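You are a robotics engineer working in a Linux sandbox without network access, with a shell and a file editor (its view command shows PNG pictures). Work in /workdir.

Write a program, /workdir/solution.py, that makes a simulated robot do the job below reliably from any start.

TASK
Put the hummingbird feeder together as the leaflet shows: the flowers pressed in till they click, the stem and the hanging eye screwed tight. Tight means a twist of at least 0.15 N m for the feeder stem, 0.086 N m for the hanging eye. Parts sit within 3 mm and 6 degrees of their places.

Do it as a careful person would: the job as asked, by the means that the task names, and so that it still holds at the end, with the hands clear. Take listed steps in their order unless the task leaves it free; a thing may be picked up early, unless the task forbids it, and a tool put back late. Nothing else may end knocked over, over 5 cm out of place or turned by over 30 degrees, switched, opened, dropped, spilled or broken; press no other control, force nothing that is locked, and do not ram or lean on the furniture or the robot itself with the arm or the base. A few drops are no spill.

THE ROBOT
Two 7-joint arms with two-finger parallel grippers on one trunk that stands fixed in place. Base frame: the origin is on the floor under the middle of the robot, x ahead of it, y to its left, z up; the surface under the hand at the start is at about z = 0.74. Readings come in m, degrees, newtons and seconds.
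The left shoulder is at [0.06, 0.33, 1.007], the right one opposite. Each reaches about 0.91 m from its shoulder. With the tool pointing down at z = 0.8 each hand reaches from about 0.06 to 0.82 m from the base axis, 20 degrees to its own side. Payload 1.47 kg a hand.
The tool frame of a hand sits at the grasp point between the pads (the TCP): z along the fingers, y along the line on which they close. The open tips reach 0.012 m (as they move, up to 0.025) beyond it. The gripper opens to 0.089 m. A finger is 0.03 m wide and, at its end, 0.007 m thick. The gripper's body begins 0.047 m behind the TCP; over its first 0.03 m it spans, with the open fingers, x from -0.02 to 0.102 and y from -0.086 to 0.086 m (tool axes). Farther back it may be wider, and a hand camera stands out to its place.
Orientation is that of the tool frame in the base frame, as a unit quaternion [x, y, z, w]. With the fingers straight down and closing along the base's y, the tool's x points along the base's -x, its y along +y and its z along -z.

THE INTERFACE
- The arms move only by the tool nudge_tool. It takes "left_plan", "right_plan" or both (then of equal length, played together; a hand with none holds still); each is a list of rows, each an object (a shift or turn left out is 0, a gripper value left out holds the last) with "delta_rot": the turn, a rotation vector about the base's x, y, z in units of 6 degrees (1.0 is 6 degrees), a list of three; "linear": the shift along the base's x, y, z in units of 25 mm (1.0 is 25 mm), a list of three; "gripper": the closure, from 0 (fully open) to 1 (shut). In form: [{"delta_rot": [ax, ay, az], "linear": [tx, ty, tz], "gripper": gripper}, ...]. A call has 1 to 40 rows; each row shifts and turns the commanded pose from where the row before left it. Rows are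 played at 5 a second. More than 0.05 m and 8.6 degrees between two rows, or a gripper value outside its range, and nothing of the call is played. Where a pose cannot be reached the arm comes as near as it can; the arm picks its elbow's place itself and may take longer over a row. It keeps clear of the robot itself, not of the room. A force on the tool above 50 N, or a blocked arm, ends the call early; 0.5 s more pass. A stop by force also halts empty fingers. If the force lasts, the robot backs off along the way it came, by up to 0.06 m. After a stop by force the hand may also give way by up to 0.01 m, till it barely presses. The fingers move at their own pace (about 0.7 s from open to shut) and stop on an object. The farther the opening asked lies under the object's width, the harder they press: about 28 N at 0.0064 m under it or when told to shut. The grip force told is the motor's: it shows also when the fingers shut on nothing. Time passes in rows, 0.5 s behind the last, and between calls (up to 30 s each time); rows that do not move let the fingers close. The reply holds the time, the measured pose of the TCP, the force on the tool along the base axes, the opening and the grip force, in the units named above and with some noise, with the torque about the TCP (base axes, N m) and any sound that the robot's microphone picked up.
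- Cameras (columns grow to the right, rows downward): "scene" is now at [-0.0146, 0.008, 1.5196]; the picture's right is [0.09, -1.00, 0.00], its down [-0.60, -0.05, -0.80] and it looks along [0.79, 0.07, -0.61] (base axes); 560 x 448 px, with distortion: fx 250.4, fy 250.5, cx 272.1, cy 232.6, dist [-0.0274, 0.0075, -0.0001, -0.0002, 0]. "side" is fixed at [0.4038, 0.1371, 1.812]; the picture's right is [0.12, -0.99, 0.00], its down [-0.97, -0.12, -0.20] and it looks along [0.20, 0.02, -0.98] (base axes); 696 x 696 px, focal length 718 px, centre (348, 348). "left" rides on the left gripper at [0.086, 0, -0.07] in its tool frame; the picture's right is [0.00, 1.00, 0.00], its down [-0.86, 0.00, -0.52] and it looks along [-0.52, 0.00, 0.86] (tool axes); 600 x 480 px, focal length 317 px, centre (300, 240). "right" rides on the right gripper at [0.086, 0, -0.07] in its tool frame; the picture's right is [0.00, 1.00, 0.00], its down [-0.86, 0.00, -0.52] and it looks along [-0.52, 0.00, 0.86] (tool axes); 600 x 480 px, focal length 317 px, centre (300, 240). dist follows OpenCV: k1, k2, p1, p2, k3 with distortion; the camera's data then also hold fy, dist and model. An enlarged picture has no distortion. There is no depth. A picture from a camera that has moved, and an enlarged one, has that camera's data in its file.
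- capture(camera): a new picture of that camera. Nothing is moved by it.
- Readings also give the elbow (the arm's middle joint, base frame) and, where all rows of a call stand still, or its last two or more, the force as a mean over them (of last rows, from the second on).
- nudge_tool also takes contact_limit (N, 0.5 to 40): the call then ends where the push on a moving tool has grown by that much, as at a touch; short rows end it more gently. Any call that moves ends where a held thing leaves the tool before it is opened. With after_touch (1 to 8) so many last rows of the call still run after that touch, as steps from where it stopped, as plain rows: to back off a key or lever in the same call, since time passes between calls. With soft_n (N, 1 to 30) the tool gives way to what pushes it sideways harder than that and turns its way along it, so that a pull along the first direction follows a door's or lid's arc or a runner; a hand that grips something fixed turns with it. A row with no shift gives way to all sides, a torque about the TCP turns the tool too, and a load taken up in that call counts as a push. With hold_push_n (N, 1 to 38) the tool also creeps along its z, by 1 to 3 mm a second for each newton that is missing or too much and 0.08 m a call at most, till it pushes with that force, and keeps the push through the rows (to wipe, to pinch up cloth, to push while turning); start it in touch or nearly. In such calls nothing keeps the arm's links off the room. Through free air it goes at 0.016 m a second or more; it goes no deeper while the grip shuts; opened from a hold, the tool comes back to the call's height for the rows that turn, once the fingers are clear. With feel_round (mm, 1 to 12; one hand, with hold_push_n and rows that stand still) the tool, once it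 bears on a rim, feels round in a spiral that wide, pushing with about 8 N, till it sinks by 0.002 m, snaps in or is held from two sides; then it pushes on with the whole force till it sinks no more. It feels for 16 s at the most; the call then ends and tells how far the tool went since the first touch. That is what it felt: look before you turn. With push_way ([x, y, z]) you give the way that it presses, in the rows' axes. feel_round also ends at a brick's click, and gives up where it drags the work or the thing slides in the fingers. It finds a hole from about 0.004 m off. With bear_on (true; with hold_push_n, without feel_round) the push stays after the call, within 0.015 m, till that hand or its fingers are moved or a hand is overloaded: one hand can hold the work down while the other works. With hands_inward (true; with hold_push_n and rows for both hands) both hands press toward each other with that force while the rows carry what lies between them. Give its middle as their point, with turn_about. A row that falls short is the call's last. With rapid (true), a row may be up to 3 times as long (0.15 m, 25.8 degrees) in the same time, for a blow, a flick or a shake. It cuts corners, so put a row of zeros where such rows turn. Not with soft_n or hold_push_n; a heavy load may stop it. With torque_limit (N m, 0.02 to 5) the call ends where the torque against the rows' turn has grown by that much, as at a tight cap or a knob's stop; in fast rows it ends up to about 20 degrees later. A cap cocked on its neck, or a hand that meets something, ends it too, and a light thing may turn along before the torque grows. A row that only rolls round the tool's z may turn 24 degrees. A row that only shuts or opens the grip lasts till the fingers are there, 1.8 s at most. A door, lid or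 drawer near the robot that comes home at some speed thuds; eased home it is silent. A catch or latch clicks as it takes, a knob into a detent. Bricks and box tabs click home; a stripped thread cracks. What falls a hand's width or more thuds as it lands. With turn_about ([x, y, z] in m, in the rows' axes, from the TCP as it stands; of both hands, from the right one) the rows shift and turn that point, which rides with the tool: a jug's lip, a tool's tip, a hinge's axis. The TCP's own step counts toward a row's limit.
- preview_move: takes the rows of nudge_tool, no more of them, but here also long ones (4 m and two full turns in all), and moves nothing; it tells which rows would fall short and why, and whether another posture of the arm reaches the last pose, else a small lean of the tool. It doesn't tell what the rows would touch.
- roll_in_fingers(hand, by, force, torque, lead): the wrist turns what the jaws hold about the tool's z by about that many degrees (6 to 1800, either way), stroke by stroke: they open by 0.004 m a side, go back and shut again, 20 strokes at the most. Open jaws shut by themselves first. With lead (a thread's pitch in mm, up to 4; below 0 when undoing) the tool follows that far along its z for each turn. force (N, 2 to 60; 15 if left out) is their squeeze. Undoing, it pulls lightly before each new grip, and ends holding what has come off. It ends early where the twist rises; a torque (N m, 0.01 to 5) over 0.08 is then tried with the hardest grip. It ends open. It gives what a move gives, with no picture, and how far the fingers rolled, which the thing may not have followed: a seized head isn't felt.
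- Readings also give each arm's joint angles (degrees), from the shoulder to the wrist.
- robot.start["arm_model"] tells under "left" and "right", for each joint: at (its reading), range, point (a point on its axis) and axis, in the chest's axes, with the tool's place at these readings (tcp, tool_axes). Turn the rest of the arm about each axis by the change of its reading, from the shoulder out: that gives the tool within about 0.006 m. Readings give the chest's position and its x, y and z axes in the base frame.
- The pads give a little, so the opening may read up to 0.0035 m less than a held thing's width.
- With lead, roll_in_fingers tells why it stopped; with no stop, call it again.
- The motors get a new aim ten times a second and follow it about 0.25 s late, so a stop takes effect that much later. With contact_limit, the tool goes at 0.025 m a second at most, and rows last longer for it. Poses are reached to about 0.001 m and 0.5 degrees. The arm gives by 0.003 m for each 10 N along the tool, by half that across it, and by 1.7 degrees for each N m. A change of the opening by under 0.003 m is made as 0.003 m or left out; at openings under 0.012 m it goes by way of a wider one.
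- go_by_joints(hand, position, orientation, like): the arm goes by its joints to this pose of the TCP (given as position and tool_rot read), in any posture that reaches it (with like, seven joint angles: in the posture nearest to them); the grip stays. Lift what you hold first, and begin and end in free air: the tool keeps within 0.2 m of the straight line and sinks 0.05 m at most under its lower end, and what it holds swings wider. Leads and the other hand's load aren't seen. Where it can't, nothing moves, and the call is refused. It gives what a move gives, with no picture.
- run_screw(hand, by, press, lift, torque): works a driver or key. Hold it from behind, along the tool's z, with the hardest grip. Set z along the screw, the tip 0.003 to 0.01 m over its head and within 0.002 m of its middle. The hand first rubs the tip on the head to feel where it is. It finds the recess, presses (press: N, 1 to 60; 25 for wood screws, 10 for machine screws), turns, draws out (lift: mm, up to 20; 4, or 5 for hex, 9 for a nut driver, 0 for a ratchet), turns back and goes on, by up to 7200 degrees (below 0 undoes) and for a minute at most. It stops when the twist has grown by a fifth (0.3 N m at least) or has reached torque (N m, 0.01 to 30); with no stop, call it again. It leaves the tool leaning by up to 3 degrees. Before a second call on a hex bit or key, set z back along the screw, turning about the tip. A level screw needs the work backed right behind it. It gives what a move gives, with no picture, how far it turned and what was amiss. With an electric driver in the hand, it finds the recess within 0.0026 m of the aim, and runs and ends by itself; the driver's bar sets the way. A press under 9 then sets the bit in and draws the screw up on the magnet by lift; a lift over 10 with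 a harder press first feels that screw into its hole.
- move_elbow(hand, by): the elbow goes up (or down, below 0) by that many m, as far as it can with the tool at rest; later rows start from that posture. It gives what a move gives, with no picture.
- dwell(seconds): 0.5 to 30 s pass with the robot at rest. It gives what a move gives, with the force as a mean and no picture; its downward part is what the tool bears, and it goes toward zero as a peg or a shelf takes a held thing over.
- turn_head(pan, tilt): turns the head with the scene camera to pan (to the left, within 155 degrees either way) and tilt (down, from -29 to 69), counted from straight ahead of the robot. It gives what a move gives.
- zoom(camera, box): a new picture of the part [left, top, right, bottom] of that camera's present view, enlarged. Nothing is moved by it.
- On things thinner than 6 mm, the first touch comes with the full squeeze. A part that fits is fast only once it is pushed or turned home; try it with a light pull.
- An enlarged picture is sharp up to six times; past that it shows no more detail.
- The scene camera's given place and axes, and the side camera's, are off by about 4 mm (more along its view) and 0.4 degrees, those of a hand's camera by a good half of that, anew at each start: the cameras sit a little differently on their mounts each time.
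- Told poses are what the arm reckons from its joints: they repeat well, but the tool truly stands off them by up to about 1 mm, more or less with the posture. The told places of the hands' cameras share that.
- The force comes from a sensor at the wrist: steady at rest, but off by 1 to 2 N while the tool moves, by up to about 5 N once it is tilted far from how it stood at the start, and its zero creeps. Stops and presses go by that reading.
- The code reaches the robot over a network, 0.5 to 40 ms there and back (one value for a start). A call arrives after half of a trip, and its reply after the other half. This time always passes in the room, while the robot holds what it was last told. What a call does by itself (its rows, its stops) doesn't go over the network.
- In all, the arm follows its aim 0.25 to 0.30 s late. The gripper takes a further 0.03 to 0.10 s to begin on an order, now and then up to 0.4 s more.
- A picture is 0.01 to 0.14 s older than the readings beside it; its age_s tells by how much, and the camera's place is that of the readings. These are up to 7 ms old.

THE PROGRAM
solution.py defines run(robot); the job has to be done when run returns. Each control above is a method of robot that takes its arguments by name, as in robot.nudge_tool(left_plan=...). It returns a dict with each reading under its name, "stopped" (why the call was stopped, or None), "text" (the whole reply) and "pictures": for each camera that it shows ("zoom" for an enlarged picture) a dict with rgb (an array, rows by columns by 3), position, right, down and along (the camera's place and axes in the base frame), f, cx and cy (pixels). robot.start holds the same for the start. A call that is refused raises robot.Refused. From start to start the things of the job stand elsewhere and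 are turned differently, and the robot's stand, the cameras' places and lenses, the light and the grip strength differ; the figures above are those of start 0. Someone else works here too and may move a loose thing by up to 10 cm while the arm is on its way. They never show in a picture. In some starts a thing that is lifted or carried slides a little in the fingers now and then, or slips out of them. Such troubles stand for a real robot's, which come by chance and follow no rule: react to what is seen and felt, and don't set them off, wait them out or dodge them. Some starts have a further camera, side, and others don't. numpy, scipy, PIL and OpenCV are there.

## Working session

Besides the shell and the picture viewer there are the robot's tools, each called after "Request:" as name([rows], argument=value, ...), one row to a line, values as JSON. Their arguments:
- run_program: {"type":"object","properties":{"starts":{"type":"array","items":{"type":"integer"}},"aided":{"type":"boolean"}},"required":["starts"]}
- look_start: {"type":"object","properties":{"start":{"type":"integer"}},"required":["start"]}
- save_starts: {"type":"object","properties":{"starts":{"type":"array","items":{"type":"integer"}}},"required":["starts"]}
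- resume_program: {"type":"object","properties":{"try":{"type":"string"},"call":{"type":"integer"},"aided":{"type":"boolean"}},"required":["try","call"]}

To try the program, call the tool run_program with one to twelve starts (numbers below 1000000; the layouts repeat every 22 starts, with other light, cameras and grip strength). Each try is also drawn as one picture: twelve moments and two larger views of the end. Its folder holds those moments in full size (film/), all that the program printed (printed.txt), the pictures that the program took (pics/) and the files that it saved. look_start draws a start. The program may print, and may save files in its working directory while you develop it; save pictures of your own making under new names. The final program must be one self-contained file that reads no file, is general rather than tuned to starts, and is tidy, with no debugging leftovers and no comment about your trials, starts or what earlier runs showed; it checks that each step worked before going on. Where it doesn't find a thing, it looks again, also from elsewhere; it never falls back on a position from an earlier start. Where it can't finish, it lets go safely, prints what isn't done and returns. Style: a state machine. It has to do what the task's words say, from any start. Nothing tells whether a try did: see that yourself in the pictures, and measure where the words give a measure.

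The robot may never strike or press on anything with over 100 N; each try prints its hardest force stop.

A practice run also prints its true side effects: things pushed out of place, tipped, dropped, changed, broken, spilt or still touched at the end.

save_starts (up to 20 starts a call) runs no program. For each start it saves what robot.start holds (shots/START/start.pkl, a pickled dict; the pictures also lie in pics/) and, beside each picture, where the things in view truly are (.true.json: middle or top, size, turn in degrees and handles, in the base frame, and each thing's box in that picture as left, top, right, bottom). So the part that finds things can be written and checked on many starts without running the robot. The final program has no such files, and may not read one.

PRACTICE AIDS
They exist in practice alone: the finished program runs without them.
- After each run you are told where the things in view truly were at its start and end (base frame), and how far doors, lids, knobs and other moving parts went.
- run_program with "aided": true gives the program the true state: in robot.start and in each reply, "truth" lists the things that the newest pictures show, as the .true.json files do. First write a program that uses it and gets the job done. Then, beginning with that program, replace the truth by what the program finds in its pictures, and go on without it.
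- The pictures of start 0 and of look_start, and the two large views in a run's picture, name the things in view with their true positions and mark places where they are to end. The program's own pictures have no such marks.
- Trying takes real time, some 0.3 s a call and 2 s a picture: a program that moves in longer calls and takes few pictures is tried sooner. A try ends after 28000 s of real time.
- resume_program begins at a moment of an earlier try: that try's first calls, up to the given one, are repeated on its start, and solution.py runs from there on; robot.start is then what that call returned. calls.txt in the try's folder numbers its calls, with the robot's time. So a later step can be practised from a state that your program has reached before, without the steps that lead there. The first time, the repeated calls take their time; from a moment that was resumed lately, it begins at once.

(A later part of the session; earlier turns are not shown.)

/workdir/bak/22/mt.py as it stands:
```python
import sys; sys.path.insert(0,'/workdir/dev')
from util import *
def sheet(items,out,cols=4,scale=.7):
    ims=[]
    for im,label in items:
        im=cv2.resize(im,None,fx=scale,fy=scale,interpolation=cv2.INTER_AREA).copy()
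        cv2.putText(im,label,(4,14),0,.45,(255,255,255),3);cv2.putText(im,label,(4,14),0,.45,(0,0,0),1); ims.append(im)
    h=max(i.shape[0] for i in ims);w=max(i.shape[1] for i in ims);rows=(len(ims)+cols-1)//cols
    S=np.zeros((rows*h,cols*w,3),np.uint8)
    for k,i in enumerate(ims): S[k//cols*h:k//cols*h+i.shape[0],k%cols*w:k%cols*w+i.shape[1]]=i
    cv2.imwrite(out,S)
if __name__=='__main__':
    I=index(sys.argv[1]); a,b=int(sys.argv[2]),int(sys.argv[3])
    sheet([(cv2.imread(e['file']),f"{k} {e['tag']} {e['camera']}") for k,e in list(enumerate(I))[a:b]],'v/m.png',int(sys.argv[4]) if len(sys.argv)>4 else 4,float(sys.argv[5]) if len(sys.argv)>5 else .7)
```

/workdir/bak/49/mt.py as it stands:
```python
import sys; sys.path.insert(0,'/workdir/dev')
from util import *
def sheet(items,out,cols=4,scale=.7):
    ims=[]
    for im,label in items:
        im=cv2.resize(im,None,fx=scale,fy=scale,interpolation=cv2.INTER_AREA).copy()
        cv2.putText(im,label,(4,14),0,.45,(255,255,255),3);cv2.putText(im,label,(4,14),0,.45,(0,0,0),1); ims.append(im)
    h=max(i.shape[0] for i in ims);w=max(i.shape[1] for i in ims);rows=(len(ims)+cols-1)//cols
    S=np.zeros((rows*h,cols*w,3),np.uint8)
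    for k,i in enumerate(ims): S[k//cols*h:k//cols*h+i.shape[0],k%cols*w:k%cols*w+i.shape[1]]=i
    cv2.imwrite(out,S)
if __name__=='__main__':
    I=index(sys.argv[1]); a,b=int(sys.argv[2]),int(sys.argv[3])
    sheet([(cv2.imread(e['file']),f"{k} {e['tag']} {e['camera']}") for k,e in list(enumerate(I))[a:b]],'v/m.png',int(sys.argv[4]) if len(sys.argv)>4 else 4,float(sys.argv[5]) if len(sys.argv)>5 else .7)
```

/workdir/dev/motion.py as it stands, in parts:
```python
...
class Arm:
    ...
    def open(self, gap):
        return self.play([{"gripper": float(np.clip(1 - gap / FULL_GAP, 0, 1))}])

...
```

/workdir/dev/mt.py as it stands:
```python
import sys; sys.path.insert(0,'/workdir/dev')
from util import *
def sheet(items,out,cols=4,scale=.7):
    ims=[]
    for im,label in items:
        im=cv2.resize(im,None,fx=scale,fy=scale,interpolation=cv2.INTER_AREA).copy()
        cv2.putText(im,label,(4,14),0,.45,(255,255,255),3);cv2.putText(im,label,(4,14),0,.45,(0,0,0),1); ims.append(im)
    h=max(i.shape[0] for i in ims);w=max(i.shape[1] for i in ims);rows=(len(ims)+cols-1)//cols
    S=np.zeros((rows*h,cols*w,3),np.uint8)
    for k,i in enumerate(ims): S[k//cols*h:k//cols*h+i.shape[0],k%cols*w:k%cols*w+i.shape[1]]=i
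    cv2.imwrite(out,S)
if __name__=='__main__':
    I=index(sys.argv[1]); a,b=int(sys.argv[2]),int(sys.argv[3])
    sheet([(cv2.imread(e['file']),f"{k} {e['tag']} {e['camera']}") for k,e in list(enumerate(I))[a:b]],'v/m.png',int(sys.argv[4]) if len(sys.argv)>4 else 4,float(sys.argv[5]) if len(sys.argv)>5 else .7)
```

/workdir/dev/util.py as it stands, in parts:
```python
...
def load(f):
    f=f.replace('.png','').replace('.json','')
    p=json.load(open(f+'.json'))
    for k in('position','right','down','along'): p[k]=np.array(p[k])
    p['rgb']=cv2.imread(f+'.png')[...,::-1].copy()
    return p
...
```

Request:
run_program(starts=[311,312,313,314,315,316,317,318,319,320,321])

```text
start 311: the program ran to its end; ended at 791 s after 564 calls; force stops 0; side effects: none; picture: runs/049_start311/film.png
truly, at the start (base frame, m): feeder basin middle [0.7, 0.166, 0.778], turned -82.0 degrees; feeder cover middle [0.643, 0.418, 0.755], turned -79.0 degrees; ant moat middle [0.782, -0.103, 0.753], turned -119.0 degrees; moat seal middle [0.762, -0.171, 0.744], turned -114.0 degrees; feeder flower middle [0.604, 0.019, 0.757], turned -94.0 degrees; feeder flower middle [0.6, -0.044, 0.757], turned -94.0 degrees; feeder flower middle [0.596, -0.108, 0.757], turned -94.0 degrees; feeder flower middle [0.668, 0.015, 0.757], turned -94.0 degrees; feeder flower middle [0.664, -0.048, 0.757], turned -94.0 degrees; feeder flower middle [0.66, -0.112, 0.757], turned -94.0 degrees; feeder stem middle [0.78, 0.005, 0.791], turned -97.0 degrees; hanging eye middle [0.764, -0.238, 0.764], turned -69.0 degrees; flower block middle [0.632, -0.046, 0.749], turned -94.0 degrees
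truly, at the end (base frame, m): feeder basin middle [0.651, 0.199, 0.778], turned -107.0 degrees; feeder cover middle [0.651, 0.2, 0.789], turned -131.0 degrees; ant moat middle [0.651, 0.2, 0.876], turned -101.0 degrees; moat seal middle [0.651, 0.199, 0.89], turned -111.0 degrees; feeder flower middle [0.706, 0.189, 0.785], turned -133.0 degrees; feeder flower middle [0.632, 0.252, 0.785], turned -82.0 degrees; feeder flower middle [0.669, 0.147, 0.785], turned -158.0 degrees; feeder flower middle [0.596, 0.21, 0.785], turned -19.0 degrees; feeder flower middle [0.687, 0.242, 0.785], turned -22.0 degrees; feeder flower middle [0.614, 0.157, 0.785], turned -149.0 degrees; feeder stem middle [0.651, 0.199, 0.855], turned -33.0 degrees; hanging eye middle [0.651, 0.199, 0.918], turned 62.0 degrees
Setback in LOCATE: the basin's post is not where it was
The feeder is assembled.

start 312: the program ran to its end; ended at 895 s after 626 calls; force stops 0; side effects: none; picture: runs/049_start312/film.png
truly, at the start (base frame, m): feeder basin middle [0.7, 0.157, 0.778], turned -88.0 degrees; feeder cover middle [0.669, 0.437, 0.755], turned -75.0 degrees; ant moat middle [0.758, -0.058, 0.753], turned -73.0 degrees; moat seal middle [0.739, -0.199, 0.744], turned -98.0 degrees; feeder flower middle [0.592, -0.027, 0.757], turned -89.0 degrees; feeder flower middle [0.594, -0.091, 0.757], turned -89.0 degrees; feeder flower middle [0.595, -0.155, 0.757], turned -89.0 degrees; feeder flower middle [0.656, -0.026, 0.757], turned -89.0 degrees; feeder flower middle [0.658, -0.09, 0.757], turned -89.0 degrees; feeder flower middle [0.659, -0.154, 0.757], turned -89.0 degrees; feeder stem middle [0.77, 0.019, 0.791], turned -61.0 degrees; hanging eye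 middle [0.796, -0.15, 0.764], turned -77.0 degrees; flower block middle [0.626, -0.09, 0.749], turned -89.0 degrees
truly, at the end (base frame, m): feeder basin middle [0.641, 0.155, 0.778], turned 177.0 degrees; feeder cover middle [0.641, 0.155, 0.789], turned 160.0 degrees; ant moat middle [0.641, 0.155, 0.876], turned -107.0 degrees; moat seal middle [0.64, 0.154, 0.89], turned -175.0 degrees; feeder flower middle [0.651, 0.1, 0.785], turned -146.0 degrees; feeder flower middle [0.684, 0.191, 0.785], turned -111.0 degrees; feeder flower middle [0.598, 0.119, 0.785], turned 142.0 degrees; feeder flower middle [0.632, 0.21, 0.785], turned -79.0 degrees; feeder flower middle [0.589, 0.174, 0.785], turned -136.0 degrees; feeder flower middle [0.694, 0.136, 0.785], turned -109.0 degrees; feeder stem middle [0.641, 0.155, 0.855], turned -65.0 degrees; hanging eye middle [0.641, 0.155, 0.918], turned 13.0 degrees
Setback in APPROACH: the cover is not as it was seen
Setback in SET_DOWN: stopped in row 5 (left hand): the held thing left the tool; the commanded pose is now the measured one
Setback in GRIP: stopped in row 3 (left hand): the held thing left the tool; the commanded pose is now the measured one
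The feeder is assembled.

start 313: the program ran to its end; ended at 829 s after 586 calls; force stops 0; side effects: none; picture: runs/049_start313/film.png
truly, at the start (base frame, m): feeder basin middle [0.721, 0.145, 0.778], turned -97.0 degrees; feeder cover middle [0.663, 0.421, 0.755], turned -123.0 degrees; ant moat middle [0.819, -0.018, 0.753], turned -59.0 degrees; moat seal middle [0.736, -0.105, 0.744], turned -120.0 degrees; feeder flower middle [0.606, -0.025, 0.757], turned -99.0 degrees; feeder flower middle [0.596, -0.088, 0.757], turned -99.0 degrees; feeder flower middle [0.587, -0.152, 0.757], turned -99.0 degrees; feeder flower middle [0.669, -0.035, 0.757], turned -99.0 degrees; feeder flower middle [0.66, -0.098, 0.757], turned -99.0 degrees; feeder flower middle [0.65, -0.161, 0.757], turned -99.0 degrees; feeder stem middle [0.883, 0.075, 0.791], turned -103.0 degrees; hanging eye middle [0.715, -0.227, 0.764], turned -121.0 degrees; flower block middle [0.628, -0.093, 0.749], turned -99.0 degrees
truly, at the end (base frame, m): feeder basin middle [0.653, 0.164, 0.778], turned -175.0 degrees; feeder cover middle [0.653, 0.164, 0.789], turned 134.0 degrees; ant moat middle [0.653, 0.164, 0.876], turned -44.0 degrees; moat seal middle [0.653, 0.164, 0.89], turned -89.0 degrees; feeder flower middle [0.637, 0.11, 0.785], turned -146.0 degrees; feeder flower middle [0.669, 0.217, 0.785], turned -139.0 degrees; feeder flower middle [0.615, 0.204, 0.785], turned -140.0 degrees; feeder flower middle [0.692, 0.123, 0.785], turned -53.0 degrees; feeder flower middle [0.708, 0.177, 0.785], turned -62.0 degrees; feeder flower middle [0.599, 0.151, 0.785], turned -142.0 degrees; feeder stem middle [0.653, 0.164, 0.855], turned -100.0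 degrees; hanging eye middle [0.653, 0.164, 0.918], turned 46.0 degrees
The feeder is assembled.

start 314: the program ran to its end; ended at 735 s after 527 calls; force stops 0; side effects: none; picture: runs/049_start314/film.png
truly, at the start (base frame, m): feeder basin middle [0.665, 0.165, 0.778], turned -84.0 degrees; feeder cover middle [0.736, 0.403, 0.755], turned -94.0 degrees; ant moat middle [0.767, -0.103, 0.753], turned -90.0 degrees; moat seal middle [0.655, -0.216, 0.744], turned -97.0 degrees; feeder flower middle [0.588, 0.015, 0.757], turned -98.0 degrees; feeder flower middle [0.58, -0.048, 0.757], turned -98.0 degrees; feeder flower middle [0.571, -0.111, 0.757], turned -98.0 degrees; feeder flower middle [0.652, 0.007, 0.757], turned -98.0 degrees; feeder flower middle [0.643, -0.057, 0.757], turned -98.0 degrees; feeder flower middle [0.634, -0.12, 0.757], turned -98.0 degrees; feeder stem middle [0.82, -0.004, 0.791], turned -89.0 degrees; hanging eye middle [0.763, -0.238, 0.764], turned -116.0 degrees; flower block middle [0.611, -0.052, 0.749], turned -98.0 degrees
truly, at the end (base frame, m): feeder basin middle [0.657, 0.16, 0.778], turned -137.0 degrees; feeder cover middle [0.656, 0.161, 0.789], turned -170.0 degrees; ant moat middle [0.657, 0.16, 0.876], turned -82.0 degrees; moat seal middle [0.657, 0.16, 0.89], turned 33.0 degrees; feeder flower middle [0.692, 0.117, 0.785], turned -74.0 degrees; feeder flower middle [0.62, 0.203, 0.785], turned -119.0 degrees; feeder flower middle [0.601, 0.151, 0.785], turned 169.0 degrees; feeder flower middle [0.711, 0.17, 0.785], turned -178.0 degrees; feeder flower middle [0.637, 0.108, 0.785], turned -107.0 degrees; feeder flower middle [0.675, 0.213, 0.785], turned 161.0 degrees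; feeder stem middle [0.657, 0.16, 0.855], turned -54.0 degrees; hanging eye middle [0.657, 0.16, 0.918], turned 49.0 degrees
The feeder is assembled.

start 315: the program ran to its end; ended at 795 s after 563 calls; force stops 0; side effects: none; picture: runs/049_start315/film.png
truly, at the start (base frame, m): feeder basin middle [0.689, 0.142, 0.778], turned -80.0 degrees; feeder cover middle [0.765, 0.401, 0.755], turned -113.0 degrees; ant moat middle [0.804, -0.074, 0.753], turned -65.0 degrees; moat seal middle [0.739, -0.148, 0.744], turned -61.0 degrees; feeder flower middle [0.606, -0.035, 0.757], turned -116.0 degrees; feeder flower middle [0.577, -0.092, 0.757], turned -116.0 degrees; feeder flower middle [0.549, -0.15, 0.757], turned -116.0 degrees; feeder flower middle [0.663, -0.064, 0.757], turned -116.0 degrees; feeder flower middle [0.634, -0.121, 0.757], turned -116.0 degrees; feeder flower middle [0.606, -0.178, 0.757], turned -116.0 degrees; feeder stem middle [0.865, 0.067, 0.791], turned -111.0 degrees; hanging eye middle [0.897, -0.142, 0.764], turned -107.0 degrees; flower block middle [0.606, -0.107, 0.749], turned -116.0 degrees
truly, at the end (base frame, m): feeder basin middle [0.647, 0.17, 0.778], turned -104.0 degrees; feeder cover middle [0.646, 0.171, 0.789], turned -157.0 degrees; ant moat middle [0.648, 0.17, 0.876], turned -72.0 degrees; moat seal middle [0.648, 0.171, 0.89], turned -51.0 degrees; feeder flower middle [0.691, 0.137, 0.785], turned 173.0 degrees; feeder flower middle [0.602, 0.205, 0.785], turned -137.0 degrees; feeder flower middle [0.595, 0.15, 0.785], turned 164.0 degrees; feeder flower middle [0.698, 0.193, 0.785], turned -32.0 degrees; feeder flower middle [0.639, 0.116, 0.785], turned -141.0 degrees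; feeder flower middle [0.653, 0.227, 0.785], turned 157.0 degrees; feeder stem middle [0.647, 0.17, 0.855], turned -55.0 degrees; hanging eye middle [0.647, 0.17, 0.918], turned 38.0 degrees; flower block middle [0.606, -0.107, 0.749], turned -116.0 degrees
The feeder is assembled.

start 316: the program ran to its end; ended at 809 s after 582 calls; force stops 0; side effects: none; picture: runs/049_start316/film.png
truly, at the start (base frame, m): feeder basin middle [0.662, 0.152, 0.778], turned -102.0 degrees; feeder cover middle [0.685, 0.409, 0.755], turned -104.0 degrees; ant moat middle [0.758, -0.085, 0.753], turned -124.0 degrees; moat seal middle [0.743, -0.176, 0.744], turned -111.0 degrees; feeder flower middle [0.605, -0.022, 0.757], turned -99.0 degrees; feeder flower middle [0.594, -0.085, 0.757], turned -99.0 degrees; feeder flower middle [0.584, -0.148, 0.757], turned -99.0 degrees; feeder flower middle [0.668, -0.032, 0.757], turned -99.0 degrees; feeder flower middle [0.658, -0.096, 0.757], turned -99.0 degrees; feeder flower middle [0.647, -0.159, 0.757], turned -99.0 degrees; feeder stem middle [0.82, 0.087, 0.791], turned -112.0 degrees; hanging eye middle [0.833, -0.167, 0.764], turned -57.0 degrees; flower block middle [0.626, -0.09, 0.749], turned -99.0 degrees
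truly, at the end (base frame, m): feeder basin middle [0.662, 0.147, 0.778], turned -176.0 degrees; feeder cover middle [0.662, 0.147, 0.789], turned 158.0 degrees; ant moat middle [0.662, 0.147, 0.876], turned -139.0 degrees; moat seal middle [0.662, 0.148, 0.89], turned -119.0 degrees; feeder flower middle [0.669, 0.092, 0.785], turned -95.0 degrees; feeder flower middle [0.654, 0.203, 0.785], turned -139.0 degrees; feeder flower middle [0.713, 0.126, 0.785], turned -54.0 degrees; feeder flower middle [0.61, 0.169, 0.785], turned 151.0 degrees; feeder flower middle [0.617, 0.113, 0.785], turned -160.0 degrees; feeder flower middle [0.706, 0.182, 0.785], turned 153.0 degrees; feeder stem middle [0.662, 0.147, 0.855], turned -105.0 degrees; hanging eye middle [0.662, 0.147, 0.918], turned 28.0 degrees
The feeder is assembled.

start 317: the program ran to its end; ended at 907 s after 629 calls; force stops 0; side effects: none; picture: runs/049_start317/film.png
truly, at the start (base frame, m): feeder basin middle [0.7, 0.149, 0.778], turned -88.0 degrees; feeder cover middle [0.765, 0.385, 0.755], turned -89.0 degrees; ant moat middle [0.834, -0.111, 0.753], turned -74.0 degrees; moat seal middle [0.654, -0.222, 0.744], turned -93.0 degrees; feeder flower middle [0.618, -0.001, 0.757], turned -112.0 degrees; feeder flower middle [0.595, -0.06, 0.757], turned -112.0 degrees; feeder flower middle [0.571, -0.12, 0.757], turned -112.0 degrees; feeder flower middle [0.678, -0.025, 0.757], turned -112.0 degrees; feeder flower middle [0.654, -0.084, 0.757], turned -112.0 degrees; feeder flower middle [0.63, -0.144, 0.757], turned -112.0 degrees; feeder stem middle [0.792, 0.016, 0.791], turned -65.0 degrees; hanging eye middle [0.783, -0.233, 0.764], turned -107.0 degrees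; flower block middle [0.624, -0.072, 0.749], turned -112.0 degrees
truly, at the end (base frame, m): feeder basin middle [0.646, 0.179, 0.778], turned -114.0 degrees; feeder cover middle [0.646, 0.179, 0.789], turned -131.0 degrees; ant moat middle [0.646, 0.18, 0.876], turned -60.0 degrees; moat seal middle [0.646, 0.179, 0.89], turned -9.0 degrees; feeder flower middle [0.701, 0.169, 0.785], turned -174.0 degrees; feeder flower middle [0.609, 0.137, 0.785], turned -166.0 degrees; feeder flower middle [0.627, 0.232, 0.785], turned -115.0 degrees; feeder flower middle [0.682, 0.222, 0.785], turned -66.0 degrees; feeder flower middle [0.591, 0.189, 0.785], turned -110.0 degrees; feeder flower middle [0.664, 0.126, 0.785], turned -110.0 degrees; feeder stem middle [0.646, 0.179, 0.855], turned 20.0 degrees; hanging eye middle [0.646, 0.179, 0.918], turned 52.0 degrees
Setback in AIM: stopped in row 3 (left hand): the held thing left the tool; the commanded pose is now the measured one
Setback in APPROACH: the flower is not as it was seen
Setback in AIM: stopped in row 8 (right hand): the held thing left the tool; the commanded pose is now the measured one
The feeder is assembled.

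start 318: the program ran to its end; ended at 852 s after 619 calls; force stops 0; side effects: none; picture: runs/049_start318/film.png
truly, at the start (base frame, m): feeder basin middle [0.713, 0.169, 0.778], turned -90.0 degrees; feeder cover middle [0.705, 0.383, 0.755], turned -90.0 degrees; ant moat middle [0.816, -0.102, 0.753], turned -91.0 degrees; moat seal middle [0.745, -0.139, 0.744], turned -90.0 degrees; feeder flower middle [0.564, -0.017, 0.757], turned -64.0 degrees; feeder flower middle [0.593, -0.074, 0.757], turned -64.0 degrees; feeder flower middle [0.621, -0.132, 0.757], turned -64.0 degrees; feeder flower middle [0.622, 0.011, 0.757], turned -64.0 degrees; feeder flower middle [0.65, -0.046, 0.757], turned -64.0 degrees; feeder flower middle [0.679, -0.103, 0.757], turned -64.0 degrees; feeder stem middle [0.806, 0.05, 0.791], turned -65.0 degrees; hanging eye middle [0.796, -0.24, 0.764], turned -96.0 degrees; flower block middle [0.621, -0.06, 0.749], turned -64.0 degrees
truly, at the end (base frame, m): feeder basin middle [0.657, 0.205, 0.778], turned -107.0 degrees; feeder cover middle [0.656, 0.204, 0.789], turned -129.0 degrees; ant moat middle [0.656, 0.205, 0.876], turned -73.0 degrees; moat seal middle [0.656, 0.205, 0.89], turned -44.0 degrees; feeder flower middle [0.712, 0.195, 0.785], turned -59.0 degrees; feeder flower middle [0.621, 0.161, 0.785], turned -124.0 degrees; feeder flower middle [0.676, 0.152, 0.785], turned -44.0 degrees; feeder flower middle [0.601, 0.213, 0.785], turned -69.0 degrees; feeder flower middle [0.692, 0.248, 0.785], turned -133.0 degrees; feeder flower middle [0.636, 0.257, 0.785], turned -117.0 degrees; feeder stem middle [0.657, 0.205, 0.855], turned -1.0 degrees; hanging eye middle [0.657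, 0.205, 0.918], turned 58.0 degrees
Setback in SET_DOWN: stopped in row 5 (left hand): the held thing left the tool; the commanded pose is now the measured one
The feeder is assembled.

start 319: the program ran to its end; ended at 936 s after 688 calls; force stops 0; side effects: none; picture: runs/049_start319/film.png
truly, at the start (base frame, m): feeder basin middle [0.68, 0.16, 0.778], turned -69.0 degrees; feeder cover middle [0.704, 0.42, 0.755], turned -105.0 degrees; ant moat middle [0.766, -0.086, 0.753], turned -92.0 degrees; moat seal middle [0.67, -0.222, 0.744], turned -117.0 degrees; feeder flower middle [0.557, -0.03, 0.757], turned -74.0 degrees; feeder flower middle [0.574, -0.092, 0.757], turned -74.0 degrees; feeder flower middle [0.592, -0.153, 0.757], turned -74.0 degrees; feeder flower middle [0.619, -0.013, 0.757], turned -74.0 degrees; feeder flower middle [0.636, -0.074, 0.757], turned -74.0 degrees; feeder flower middle [0.653, -0.136, 0.757], turned -74.0 degrees; feeder stem middle [0.832, 0.014, 0.791], turned -63.0 degrees; hanging eye middle [0.834, -0.058, 0.764], turned -72.0 degrees; flower block middle [0.605, -0.083, 0.749], turned -74.0 degrees
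truly, at the end (base frame, m): feeder basin middle [0.681, 0.159, 0.778], turned -95.0 degrees; feeder cover middle [0.681, 0.158, 0.789], turned -155.0 degrees; ant moat middle [0.682, 0.159, 0.876], turned -114.0 degrees; moat seal middle [0.682, 0.159, 0.89], turned -106.0 degrees; feeder flower middle [0.635, 0.19, 0.785], turned -82.0 degrees; feeder flower middle [0.63, 0.135, 0.785], turned -127.0 degrees; feeder flower middle [0.686, 0.214, 0.785], turned 21.0 degrees; feeder flower middle [0.726, 0.126, 0.785], turned -85.0 degrees; feeder flower middle [0.731, 0.182, 0.785], turned -167.0 degrees; feeder flower middle [0.675, 0.102, 0.785], turned -82.0 degrees; feeder stem middle [0.681, 0.159, 0.855], turned -1.0 degrees; hanging eye middle [0.681, 0.159, 0.918], turned 35.0 degrees
Setback in APPROACH: the ant moat is not as it was seen
The feeder is assembled.

start 320: the program ran to its end; ended at 1093 s after 541 calls; force stops 0; side effects: hf flower on the floor; picture: runs/049_start320/film.png
truly, at the start (base frame, m): feeder basin middle [0.668, 0.137, 0.778], turned -77.0 degrees; feeder cover middle [0.673, 0.374, 0.755], turned -88.0 degrees; ant moat middle [0.777, -0.072, 0.753], turned -98.0 degrees; moat seal middle [0.722, -0.169, 0.744], turned -117.0 degrees; feeder flower middle [0.565, -0.014, 0.757], turned -98.0 degrees; feeder flower middle [0.556, -0.078, 0.757], turned -98.0 degrees; feeder flower middle [0.547, -0.141, 0.757], turned -98.0 degrees; feeder flower middle [0.628, -0.023, 0.757], turned -98.0 degrees; feeder flower middle [0.619, -0.086, 0.757], turned -98.0 degrees; feeder flower middle [0.611, -0.15, 0.757], turned -98.0 degrees; feeder stem middle [0.693, -0.011, 0.791], turned -98.0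 degrees; hanging eye middle [0.693, -0.086, 0.764], turned -101.0 degrees; flower block middle [0.588, -0.082, 0.749], turned -98.0 degrees
truly, at the end (base frame, m): feeder basin middle [0.625, 0.207, 0.778], turned -69.0 degrees; feeder cover middle [0.675, 0.145, 0.792], turned -114.0 degrees; ant moat middle [0.777, -0.072, 0.753], turned -98.0 degrees; moat seal middle [0.722, -0.169, 0.744], turned -117.0 degrees; feeder flower middle [0.729, 0.156, 0.779], turned -82.0 degrees; feeder flower middle [0.62, 0.137, 0.797], turned -66.0 degrees; feeder flower middle [0.457, -0.016, 0.009], turned 63.0 degrees; feeder flower middle [0.721, -0.011, 0.75], turned 172.0 degrees; feeder flower middle [0.696, 0.196, 0.802], turned -122.0 degrees; feeder flower middle [0.642, 0.186, 0.811], turned -120.0 degrees; feeder stem middle [0.693, -0.011, 0.791], turned -98.0 degrees; hanging eye middle [0.693, -0.086, 0.764], turned -101.0 degrees
Setback in AIM: stopped in row 10 (left hand): the held thing left the tool; the commanded pose is now the measured one
Setback in SEARCH: the flower is nowhere to be seen
Setback in SEARCH: the flower is nowhere to be seen
Setback in SET_DOWN: stopped in row 3 (left hand): the force on the tool changed by as much as was asked; the commanded pose now lies on the row's line, as far along as the tool got
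Setback in SEARCH: the basin is nowhere to be seen
Setback in SEARCH: the basin is nowhere to be seen
Setback in SEARCH: the basin is nowhere to be seen
Setback in SEARCH: the basin is nowhere to be seen
Setback in SEARCH: the basin is nowhere to be seen
Setback in SEARCH: the basin is nowhere to be seen
Setback in SEARCH: the basin is nowhere to be seen
Setback in SEARCH: the basin is nowhere to be seen
Setback in SEARCH: the basin is nowhere to be seen
Setback in SEARCH: the basin is nowhere to be seen
Setback in SEARCH: the basin is nowhere to be seen
Setback in SEARCH: the basin is nowhere to be seen
Not done: flower, stem, ant moat, seal, hanging eye

start 321: the program ran to its end; ended at 778 s after 547 calls; force stops 0; side effects: none; picture: runs/049_start321/film.png
truly, at the start (base frame, m): feeder basin middle [0.66, 0.169, 0.778], turned -90.0 degrees; feeder cover middle [0.667, 0.421, 0.755], turned -95.0 degrees; ant moat middle [0.757, -0.037, 0.753], turned -75.0 degrees; moat seal middle [0.747, -0.149, 0.744], turned -89.0 degrees; feeder flower middle [0.611, -0.022, 0.757], turned -109.0 degrees; feeder flower middle [0.59, -0.083, 0.757], turned -109.0 degrees; feeder flower middle [0.57, -0.143, 0.757], turned -109.0 degrees; feeder flower middle [0.671, -0.043, 0.757], turned -109.0 degrees; feeder flower middle [0.651, -0.103, 0.757], turned -109.0 degrees; feeder flower middle [0.63, -0.164, 0.757], turned -109.0 degrees; feeder stem middle [0.746, 0.048, 0.791], turned -101.0 degrees; hanging eye middle [0.827, -0.23, 0.764], turned -63.0 degrees; flower block middle [0.621, -0.093, 0.749], turned -109.0 degrees
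truly, at the end (base frame, m): feeder basin middle [0.663, 0.166, 0.778], turned -104.0 degrees; feeder cover middle [0.662, 0.166, 0.789], turned -142.0 degrees; ant moat middle [0.662, 0.166, 0.876], turned -82.0 degrees; moat seal middle [0.662, 0.166, 0.89], turned -70.0 degrees; feeder flower middle [0.714, 0.145, 0.785], turned -74.0 degrees; feeder flower middle [0.61, 0.186, 0.785], turned -101.0 degrees; feeder flower middle [0.618, 0.131, 0.785], turned -176.0 degrees; feeder flower middle [0.706, 0.201, 0.785], turned 33.0 degrees; feeder flower middle [0.67, 0.11, 0.785], turned -90.0 degrees; feeder flower middle [0.654, 0.221, 0.785], turned -168.0 degrees; feeder stem middle [0.663, 0.166, 0.855], turned -27.0 degrees; hanging eye middle [0.663, 0.166, 0.918], turned 46.0 degrees
Setback in APPROACH: the cover is not as it was seen
The feeder is assembled.
```

View /workdir/runs/049_start320/film.png

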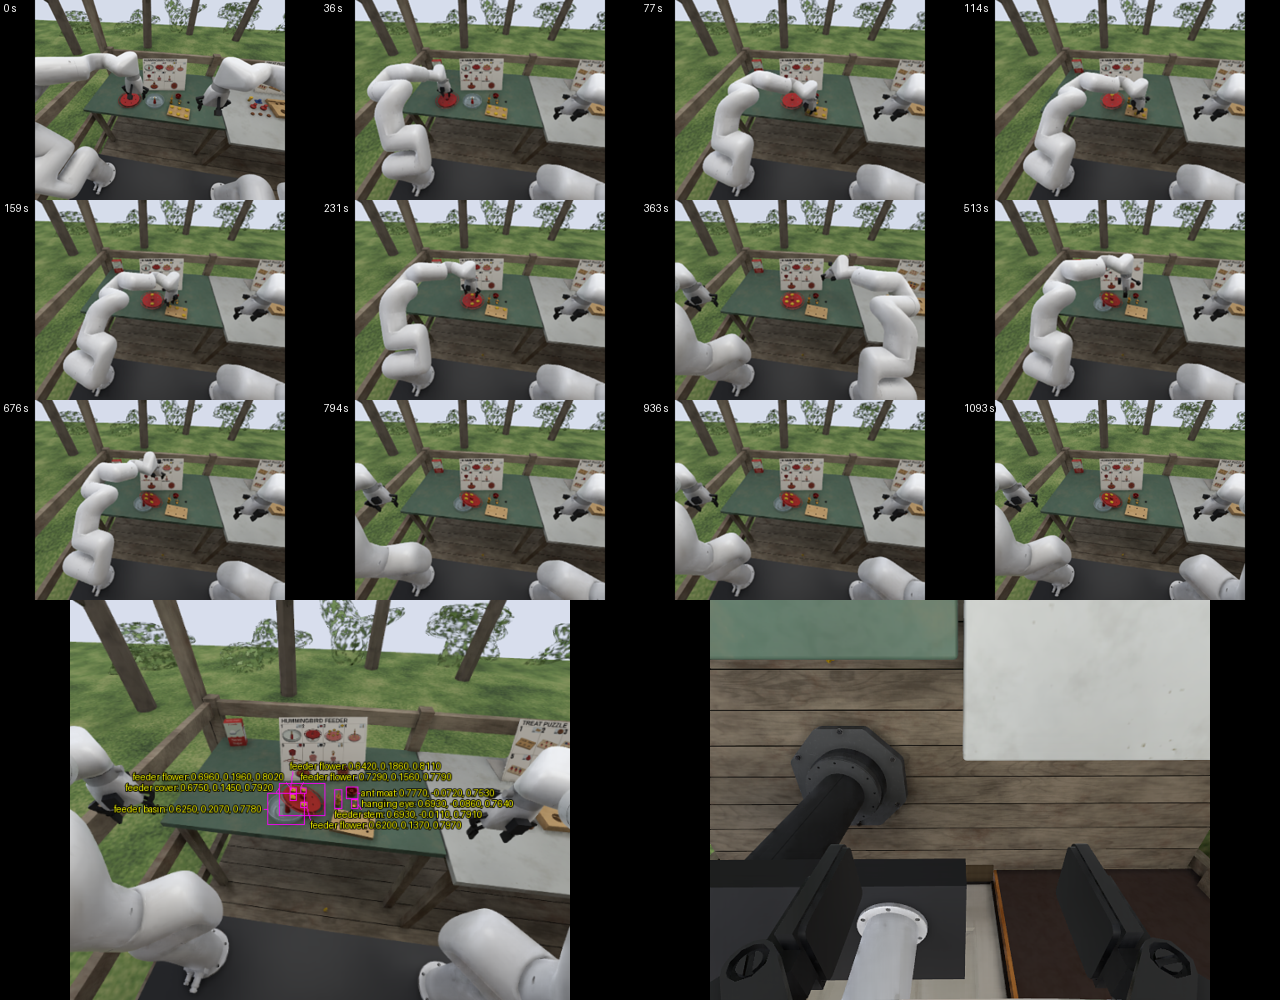

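```bash
cd /workdir; ls runs/049_start320 runs/049_start320/film; ls runs/049_start320/pics | wc -l; head -c 1500 runs/049_start320/calls.txt; cat dev/hv.py dev/t21.py dev/resume.py
```

```text
runs/049_start320:
calls.txt
film
film.png
pics
printed.txt
solution.py

runs/049_start320/film:
00_0s.png
01_36s.png
02_77s.png
03_114s.png
04_159s.png
05_231s.png
06_363s.png
07_513s.png
08_676s.png
09_794s.png
10_936s.png
11_1093s.png
374
1 1.1 s turn_head
2 1.1 s capture
3 8.0 s nudge_tool
4 10.0 s go_by_joints
5 15.7 s nudge_tool
6 17.3 s go_by_joints
7 17.3 s zoom
8 17.3 s zoom
9 23.0 s nudge_tool
10 24.2 s nudge_tool
11 24.2 s zoom
12 25.4 s nudge_tool
13 25.4 s zoom
14 25.5 s zoom
15 30.1 s nudge_tool
16 30.1 s zoom
17 30.1 s zoom
18 31.2 s preview_move
19 32.4 s nudge_tool
20 36.5 s nudge_tool
21 36.5 s zoom
22 37.5 s nudge_tool
23 38.5 s nudge_tool
24 40.8 s nudge_tool
25 42.0 s nudge_tool
26 42.0 s zoom
27 43.2 s nudge_tool
28 47.4 s nudge_tool
29 48.4 s nudge_tool
30 48.4 s zoom
31 49.8 s nudge_tool
32 50.8 s nudge_tool
33 54.9 s nudge_tool
34 55.8 s nudge_tool
35 56.8 s nudge_tool
36 58.0 s nudge_tool
37 58.0 s zoom
38 58.1 s zoom
39 63.1 s nudge_tool
40 63.1 s zoom
41 63.1 s zoom
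42 64.6 s preview_move
43 65.6 s nudge_tool
44 70.9 s nudge_tool
45 70.9 s zoom
46 72.0 s nudge_tool
47 72.9 s nudge_tool
48 73.9 s nudge_tool
49 75.8 s nudge_tool
50 76.8 s nudge_tool
51 77.8 s nudge_tool
52 78.7 s nudge_tool
53 79.7 s nudge_tool
54 80.6 s nudge_tool
55 81.6 s nudge_tool
56 81.6 s zoom
57 82.9 s nudge_tool
58 87.1 s nudge_tool
59 89.4 s nudge_tool
60 89.4 s zoom
61 90.9 s nudge_tool
62 93.2 s nudge_tool
63 95.3 s nudge_tool
64 97.5 s nudge_tool
65 98.4 s nudge_tool
66 99.4 s nudge_tool
67 100.5 s nudge_tool
68 100.6 s zoom
69 100.8 s zoom
70 105.6 s nudge_tool
71 105.6 s zoom
72 105.6 s zoom
73 107.0 s preview_move
74 108.0 s nudge_tool
75 113.7 s nudge_tool
76 113.7 s zoom
77 114.8 s nudge_tool
78 115.7 s# hv.py RUN t0 t1 [cols scale]: hand pictures of an unlogged run
import sys,glob,json,re; sys.path.insert(0,'/workdir/dev')
from mt import *
d='runs/'+sys.argv[1]; fs=sorted(glob.glob(d+'/pics/*_zoom.json'),key=lambda f:int(re.findall(r'(\d+)_zoom',f)[0])); out=[]
for f in fs:
    j=json.load(open(f)); n=int(re.findall(r'(\d+)_zoom',f)[0]); p=j.get('position')
    if p[0]>.2 and int(sys.argv[2])<=n<=int(sys.argv[3]): out.append((cv2.imread(f[:-4]+'png'),f"{n} {np.round(p,3)}"))
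print(len(out)); sheet(out[:16],'v/m.png',int(sys.argv[4]) if len(sys.argv)>4 else 4,float(sys.argv[5]) if len(sys.argv)>5 else .5)
# t21.py RUN:n ...: the overhead view nearest before picture n, with the block
import sys; sys.path.insert(0,'/workdir/dev')
from dv import *
import glob,json,re
def heads(d):
    fs=sorted(glob.glob(d+'/pics/*_zoom.json'),key=lambda f:int(re.findall(r'(\d+)_zoom',f)[0]))
    fs=[f for f in fs if json.load(open(f))['position'][0]<.2]
    return [(int(re.findall(r'(\d+)_zoom',a)[0]),a[:-4]+'png',b[:-4]+'png') for a,b in zip(fs[::2],fs[1::2])]
def view(h): return Overhead([Picture(load(h[1])),Picture(load(h[2]))])
if __name__=='__main__':
    out=[]
    for a in sys.argv[1:]:
        r,n=a.split(':'); h=[h for h in heads('runs/'+r) if h[0]<=int(n)][-1]; V=view(h); g,t=V.ground()
        im=V.rgb[...,::-1].copy()
        for m,c in ((V.wood,(255,0,0)),(np.abs(g-TABLE-BLOCK_HEIGHT)<MM,(0,0,255)),(t,(255,255,255))):
            cv2.drawContours(im,cv2.findContours(m.astype(np.uint8),cv2.RETR_LIST,cv2.CHAIN_APPROX_NONE)[0],-1,c,1)
        out.append((im[40:360,60:520][::-1,::-1],f'{r} {h[0]}'))
    sheet(out,'v/m.png',min(3,len(out)),.9)
# resume.py RUN fitted_count|survey_call [extra.py]: builds solution.py that goes on from that survey; prints the call
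import sys,pickle,base64,os
st,S=pickle.load(open(f'/workdir/runs/{sys.argv[1]}/snaps.pkl','rb')); k=int(sys.argv[2])
n=k if k>12 else min(n for n,s in S.items() if s['feeder'] and s['feeder'][3] and len(s['feeder'][2])==k)
x=f"BLOB={base64.b64encode(pickle.dumps((st,S[n])))!r}\ndef experiment(r): restored(r,BLOB).run()\n"
for f in sys.argv[3:]: x+=open(f).read()
open('/workdir/dev/_extra.py','w').write(x); os.system('/workdir/dev/build.sh dev _extra.py')
L=pickle.load(open(f'/workdir/runs/{sys.argv[1]}/log.pkl','rb')); C=open(f'/workdir/runs/{sys.argv[1]}/calls.txt').read().split('\n')
e=[e for e in L if e['n']<=n and e['call']=='nudge_tool'][-1]
print('log call',n,e['t'],[c for c in C if 'nudge' in c and abs(float(c.split()[1])-e['t'])<.3])
```

```bash
cd /workdir; cat runs/049_start320/printed.txt | head; python - <<'E'
import glob,json,re,numpy as np
d='runs/049_start320'
fs=sorted(glob.glob(d+'/pics/*_zoom.json'),key=lambda f:int(re.findall(r'(\d+)_zoom',f)[0]))
print(json.load(open(fs[0])).keys())
for f in fs[:130]:
    j=json.load(open(f)); p=j['position']
    if p[0]>.2: print(re.findall(r'(\d+)_zoom',f)[0],np.round(p,3),round(j['f']), end=' | ')
E
awk '$2>200 && $2<530' runs/049_start320/calls.txt | awk '{printf "%s:%s:%s ",$1,$2,substr($4,1,4)}'
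```

```text
Setback in AIM: stopped in row 10 (left hand): the held thing left the tool; the commanded pose is now the measured one
Setback in SEARCH: the flower is nowhere to be seen
Setback in SEARCH: the flower is nowhere to be seen
Setback in SET_DOWN: stopped in row 3 (left hand): the force on the tool changed by as much as was asked; the commanded pose now lies on the row's line, as far along as the tool got
Setback in SEARCH: the basin is nowhere to be seen
Setback in SEARCH: the basin is nowhere to be seen
Setback in SEARCH: the basin is nowhere to be seen
Setback in SEARCH: the basin is nowhere to be seen
Setback in SEARCH: the basin is nowhere to be seen
Setback in SEARCH: the basin is nowhere to be seen
dict_keys(['position', 'right', 'down', 'along', 'f', 'cx', 'cy', 'age_s'])
014 [0.727 0.122 0.932] 668 | 016 [0.727 0.122 0.932] 948 | 017 [0.727 0.122 0.932] 1905 | 026 [0.758 0.379 0.88 ] 354 | 032 [0.758 0.378 0.849] 317 | 037 [0.751 0.109 0.94 ] 317 | 045 [0.749 0.109 0.919] 381 | 046 [0.749 0.109 0.919] 1905 | 055 [ 0.64  -0.064  0.878] 1348 | 067 [ 0.635 -0.063  0.855] 1465 | 073 [0.789 0.127 0.909] 890 | 083 [0.805 0.12  0.907] 420 | 084 [0.805 0.12  0.907] 1693 | 093 [ 0.609 -0.146  0.879] 1341 | 108 [ 0.605 -0.147  0.855] 1451 | 112 [0.676 0.102 0.909] 896 | 122 [0.692 0.097 0.908] 341 | 123 [0.691 0.096 0.908] 1686 | 131 [0.695 0.035 0.878] 1348 | 140 [0.69  0.035 0.855] 1454 | 145 [0.657 0.015 0.908] 898 | 159 [ 0.658 -0.001  0.909] 422 | 160 [ 0.658 -0.001  0.909] 1693 | 168 [ 0.616 -0.202  0.878] 1360 | 178 [ 0.609 -0.201  0.854] 1465 | 191 [0.734 0.115 0.932] 388 | 200 [ 0.674 -0.156  0.878] 1341 | 207 [ 0.672 -0.154  0.854] 1451 | 212 [0.708 0.123 0.908] 886 | 226 [0.712 0.106 0.907] 361 | 227 [0.712 0.106 0.907] 1674 | 235 [ 0.666 -0.196  0.898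] 1373 | 244 [ 0.662 -0.196  0.872] 1437 | 249 [0.658 0.133 0.926] 967 | 257 [0.665 0.12  0.926] 341 | 258 [0.665 0.12  0.926] 1732 | 266 [0.764 0.04  0.998] 317 | 271 [ 0.724 -0.117  1.021] 661 | 273 [ 0.724 -0.117  1.021] 317 | 276 [0.775 0.392 0.998] 317 | 278 [0.845 0.097 1.04 ] 317 | 282 [ 0.846 -0.149  1.042] 317 | 285 [0.844 0.381 1.04 ] 317 | 290 [0.735 0.115 0.934] 394 | 296 [0.763 0.04  0.997] 317 | 299 [ 0.724 -0.118  1.022] 317 | 303 [0.774 0.394 0.997] 317 | 305 [0.844 0.098 1.041] 317 | 308 [ 0.847 -0.149  1.04 ] 317 | 311 [0.844 0.381 1.04 ] 317 | 317 [0.719 0.181 0.933] 390 | 322 [0.744 0.194 0.997] 317 | 326 [ 0.643 -0.045  1.021] 317 | 329 [0.686 0.52  0.996] 317 | 331 [0.757 0.11  0.962] 804 | 333 [0.701 0.181 0.962] 806 | 337 [0.727 0.11  0.914] 1373 | 343 [0.727 0.112 0.881] 1287 | 359 [ 0.64  -0.056  0.996] 317 | 362 [ 0.7   -0.223  1.022] 317 | 365 [0.709 0.252 0.997] 317 | 367 [0.844 0.095 1.04 ] 317 | 371 [ 0.846 -0.15   1.04 ] 317 | 374 [0.844 0.377 1.041] 317 | 379 [0.678 0.242 0.997] 317 | 382 [ 0.586 -0.046  1.02 ] 317 | 386 [0.605 0.534 0.997] 317 | 388 [0.845 0.102 1.042] 317 | 391 [ 0.844 -0.147  1.042] 317 | 394 [0.844 0.383 1.04 ] 317 | 400 [ 0.56  -0.045  0.998] 317 | 403 [ 0.654 -0.254  1.021] 317 | 406 [0.634 0.223 0.998] 317 | 408 [0.843 0.096 1.041] 317 | 411 [ 0.846 -0.153  1.042] 317 | 415 [0.846 0.378 1.041] 317 | 420 [0.764 0.04  0.997] 317 | 423 [ 0.724 -0.118  1.02 ] 317 | 426 [0.774 0.393 0.997] 317 | 429 [0.845 0.098 1.041] 317 | 432 [ 0.846 -0.148  1.042] 317 | 435 [0.845 0.38  1.041] 317 | 440 [0.765 0.04  0.997] 317 | 444 [ 0.724 -0.117  1.02 ] 317 | 447 [0.775 0.392 0.998] 317 | 449 [0.845 0.098 1.04 ] 317 | 452 [ 0.845 -0.149  1.043] 317 | 455 [0.846 0.38  1.041] 317 | 461 [0.745 0.194 0.997] 317 | 464 [ 0.644 -0.045  1.021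] 317 | 141:202.2:nudg 142:202.2:zoom 143:203.2:nudg 144:204.2:nudg 145:205.2:nudg 146:206.1:nudg 147:207.1:nudg 148:209.0:nudg 149:210.0:nudg 150:211.5:nudg 151:211.5:zoom 152:212.8:nudg 153:215.3:nudg 154:216.5:nudg 155:217.4:nudg 156:218.6:nudg 157:223.9:nudg 158:223.9:zoom 159:223.9:zoom 160:226.1:nudg 161:230.6:nudg 162:230.6:zoom 163:235.4:nudg 164:236.8:go_b 165:236.9:zoom 166:236.9:zoom 167:238.1:prev 168:239.3:nudg 169:245.2:nudg 170:245.2:zoom 171:246.3:nudg 172:247.2:nudg 173:248.2:nudg 174:250.3:nudg 175:251.3:nudg 176:252.5:nudg 177:252.5:zoom 178:253.8:nudg 179:258.5:nudg 180:260.9:nudg 181:260.9:zoom 182:262.3:nudg 183:263.3:nudg 184:264.2:nudg 185:265.2:nudg 186:266.2:nudg 187:267.1:nudg 188:269.4:nudg 189:271.6:nudg 190:273.8:nudg 191:274.7:nudg 192:275.7:nudg 193:276.8:nudg 194:276.8:zoom 195:277.1:zoom 196:282.0:nudg 197:282.0:zoom 198:282.0:zoom 199:283.3:prev 200:284.2:nudg 201:290.1:nudg 202:290.2:zoom 203:291.2:nudg 204:292.2:nudg 205:294.4:nudg 206:295.3:nudg 207:296.3:nudg 208:297.2:nudg 209:298.2:nudg 210:299.1:nudg 211:299.2:zoom 212:300.4:nudg 213:305.6:nudg 214:307.2:nudg 215:307.2:zoom 216:308.6:nudg 217:311.0:nudg 218:313.1:nudg 219:315.3:nudg 220:316.3:nudg 221:317.2:nudg 222:318.4:nudg 223:318.4:zoom 224:318.6:zoom 225:323.2:nudg 226:324.9:go_b 227:324.9:zoom 228:324.9:zoom 229:327.2:nudg 230:332.5:nudg 231:332.5:zoom 232:337.9:nudg 233:341.2:nudg 234:342.4:nudg 235:342.4:zoom 236:343.6:nudg 237:343.6:zoom 238:347.2:nudg 239:350.7:nudg 240:350.7:zoom 241:353.7:nudg 242:353.7:zoom 243:359.1:nudg 244:363.2:nudg 245:363.2:zoom 246:367.4:nudg 247:371.4:nudg 248:371.4:zoom 249:375.4:nudg 250:375.5:zoom 251:375.5:zoom 252:381.0:nudg 253:381.0:zoom 254:385.8:nudg 255:385.8:zoom 256:385.8:zoom 257:392.0:nudg 258:392.0:zoom 259:397.5:nudg 260:401.0:nudg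 261:401.0:zoom 262:404.6:nudg 263:407.9:nudg 264:408.0:zoom 265:411.0:nudg 266:411.0:zoom 267:416.5:nudg 268:420.4:nudg 269:420.4:zoom 270:424.6:nudg 271:428.6:nudg 272:428.6:zoom 273:432.8:nudg 274:432.8:zoom 275:432.8:zoom 276:438.4:nudg 277:438.4:zoom 278:443.4:nudg 279:443.4:zoom 280:443.4:zoom 281:449.0:nudg 282:449.0:zoom 283:453.8:nudg 284:457.1:nudg 285:457.1:zoom 286:460.8:nudg 287:464.1:nudg 288:464.1:zoom 289:467.9:nudg 290:467.9:zoom 291:469.6:nudg 292:469.7:zoom 293:473.5:prev 294:474.7:nudg 295:476.2:nudg 296:476.2:zoom 297:477.2:nudg 298:479.8:nudg 299:480.7:nudg 300:482.2:nudg 301:482.3:zoom 302:483.5:nudg 303:487.7:nudg 304:488.7:nudg 305:492.9:nudg 306:494.4:nudg 307:497.4:nudg 308:498.4:nudg 309:499.3:nudg 310:500.5:nudg 311:505.2:nudg 312:505.2:zoom 313:505.3:zoom 314:507.5:nudg 315:512.6:nudg 316:512.6:zoom 317:518.3:nudg 318:521.6:nudg 319:521.7:zoom 320:525.3:nudg 321:529.2:nudg 322:529.2:zoom 
```

```bash
cd /workdir; python dev/hv.py 049_start320 310 362 3 .7
```

```text
11
```

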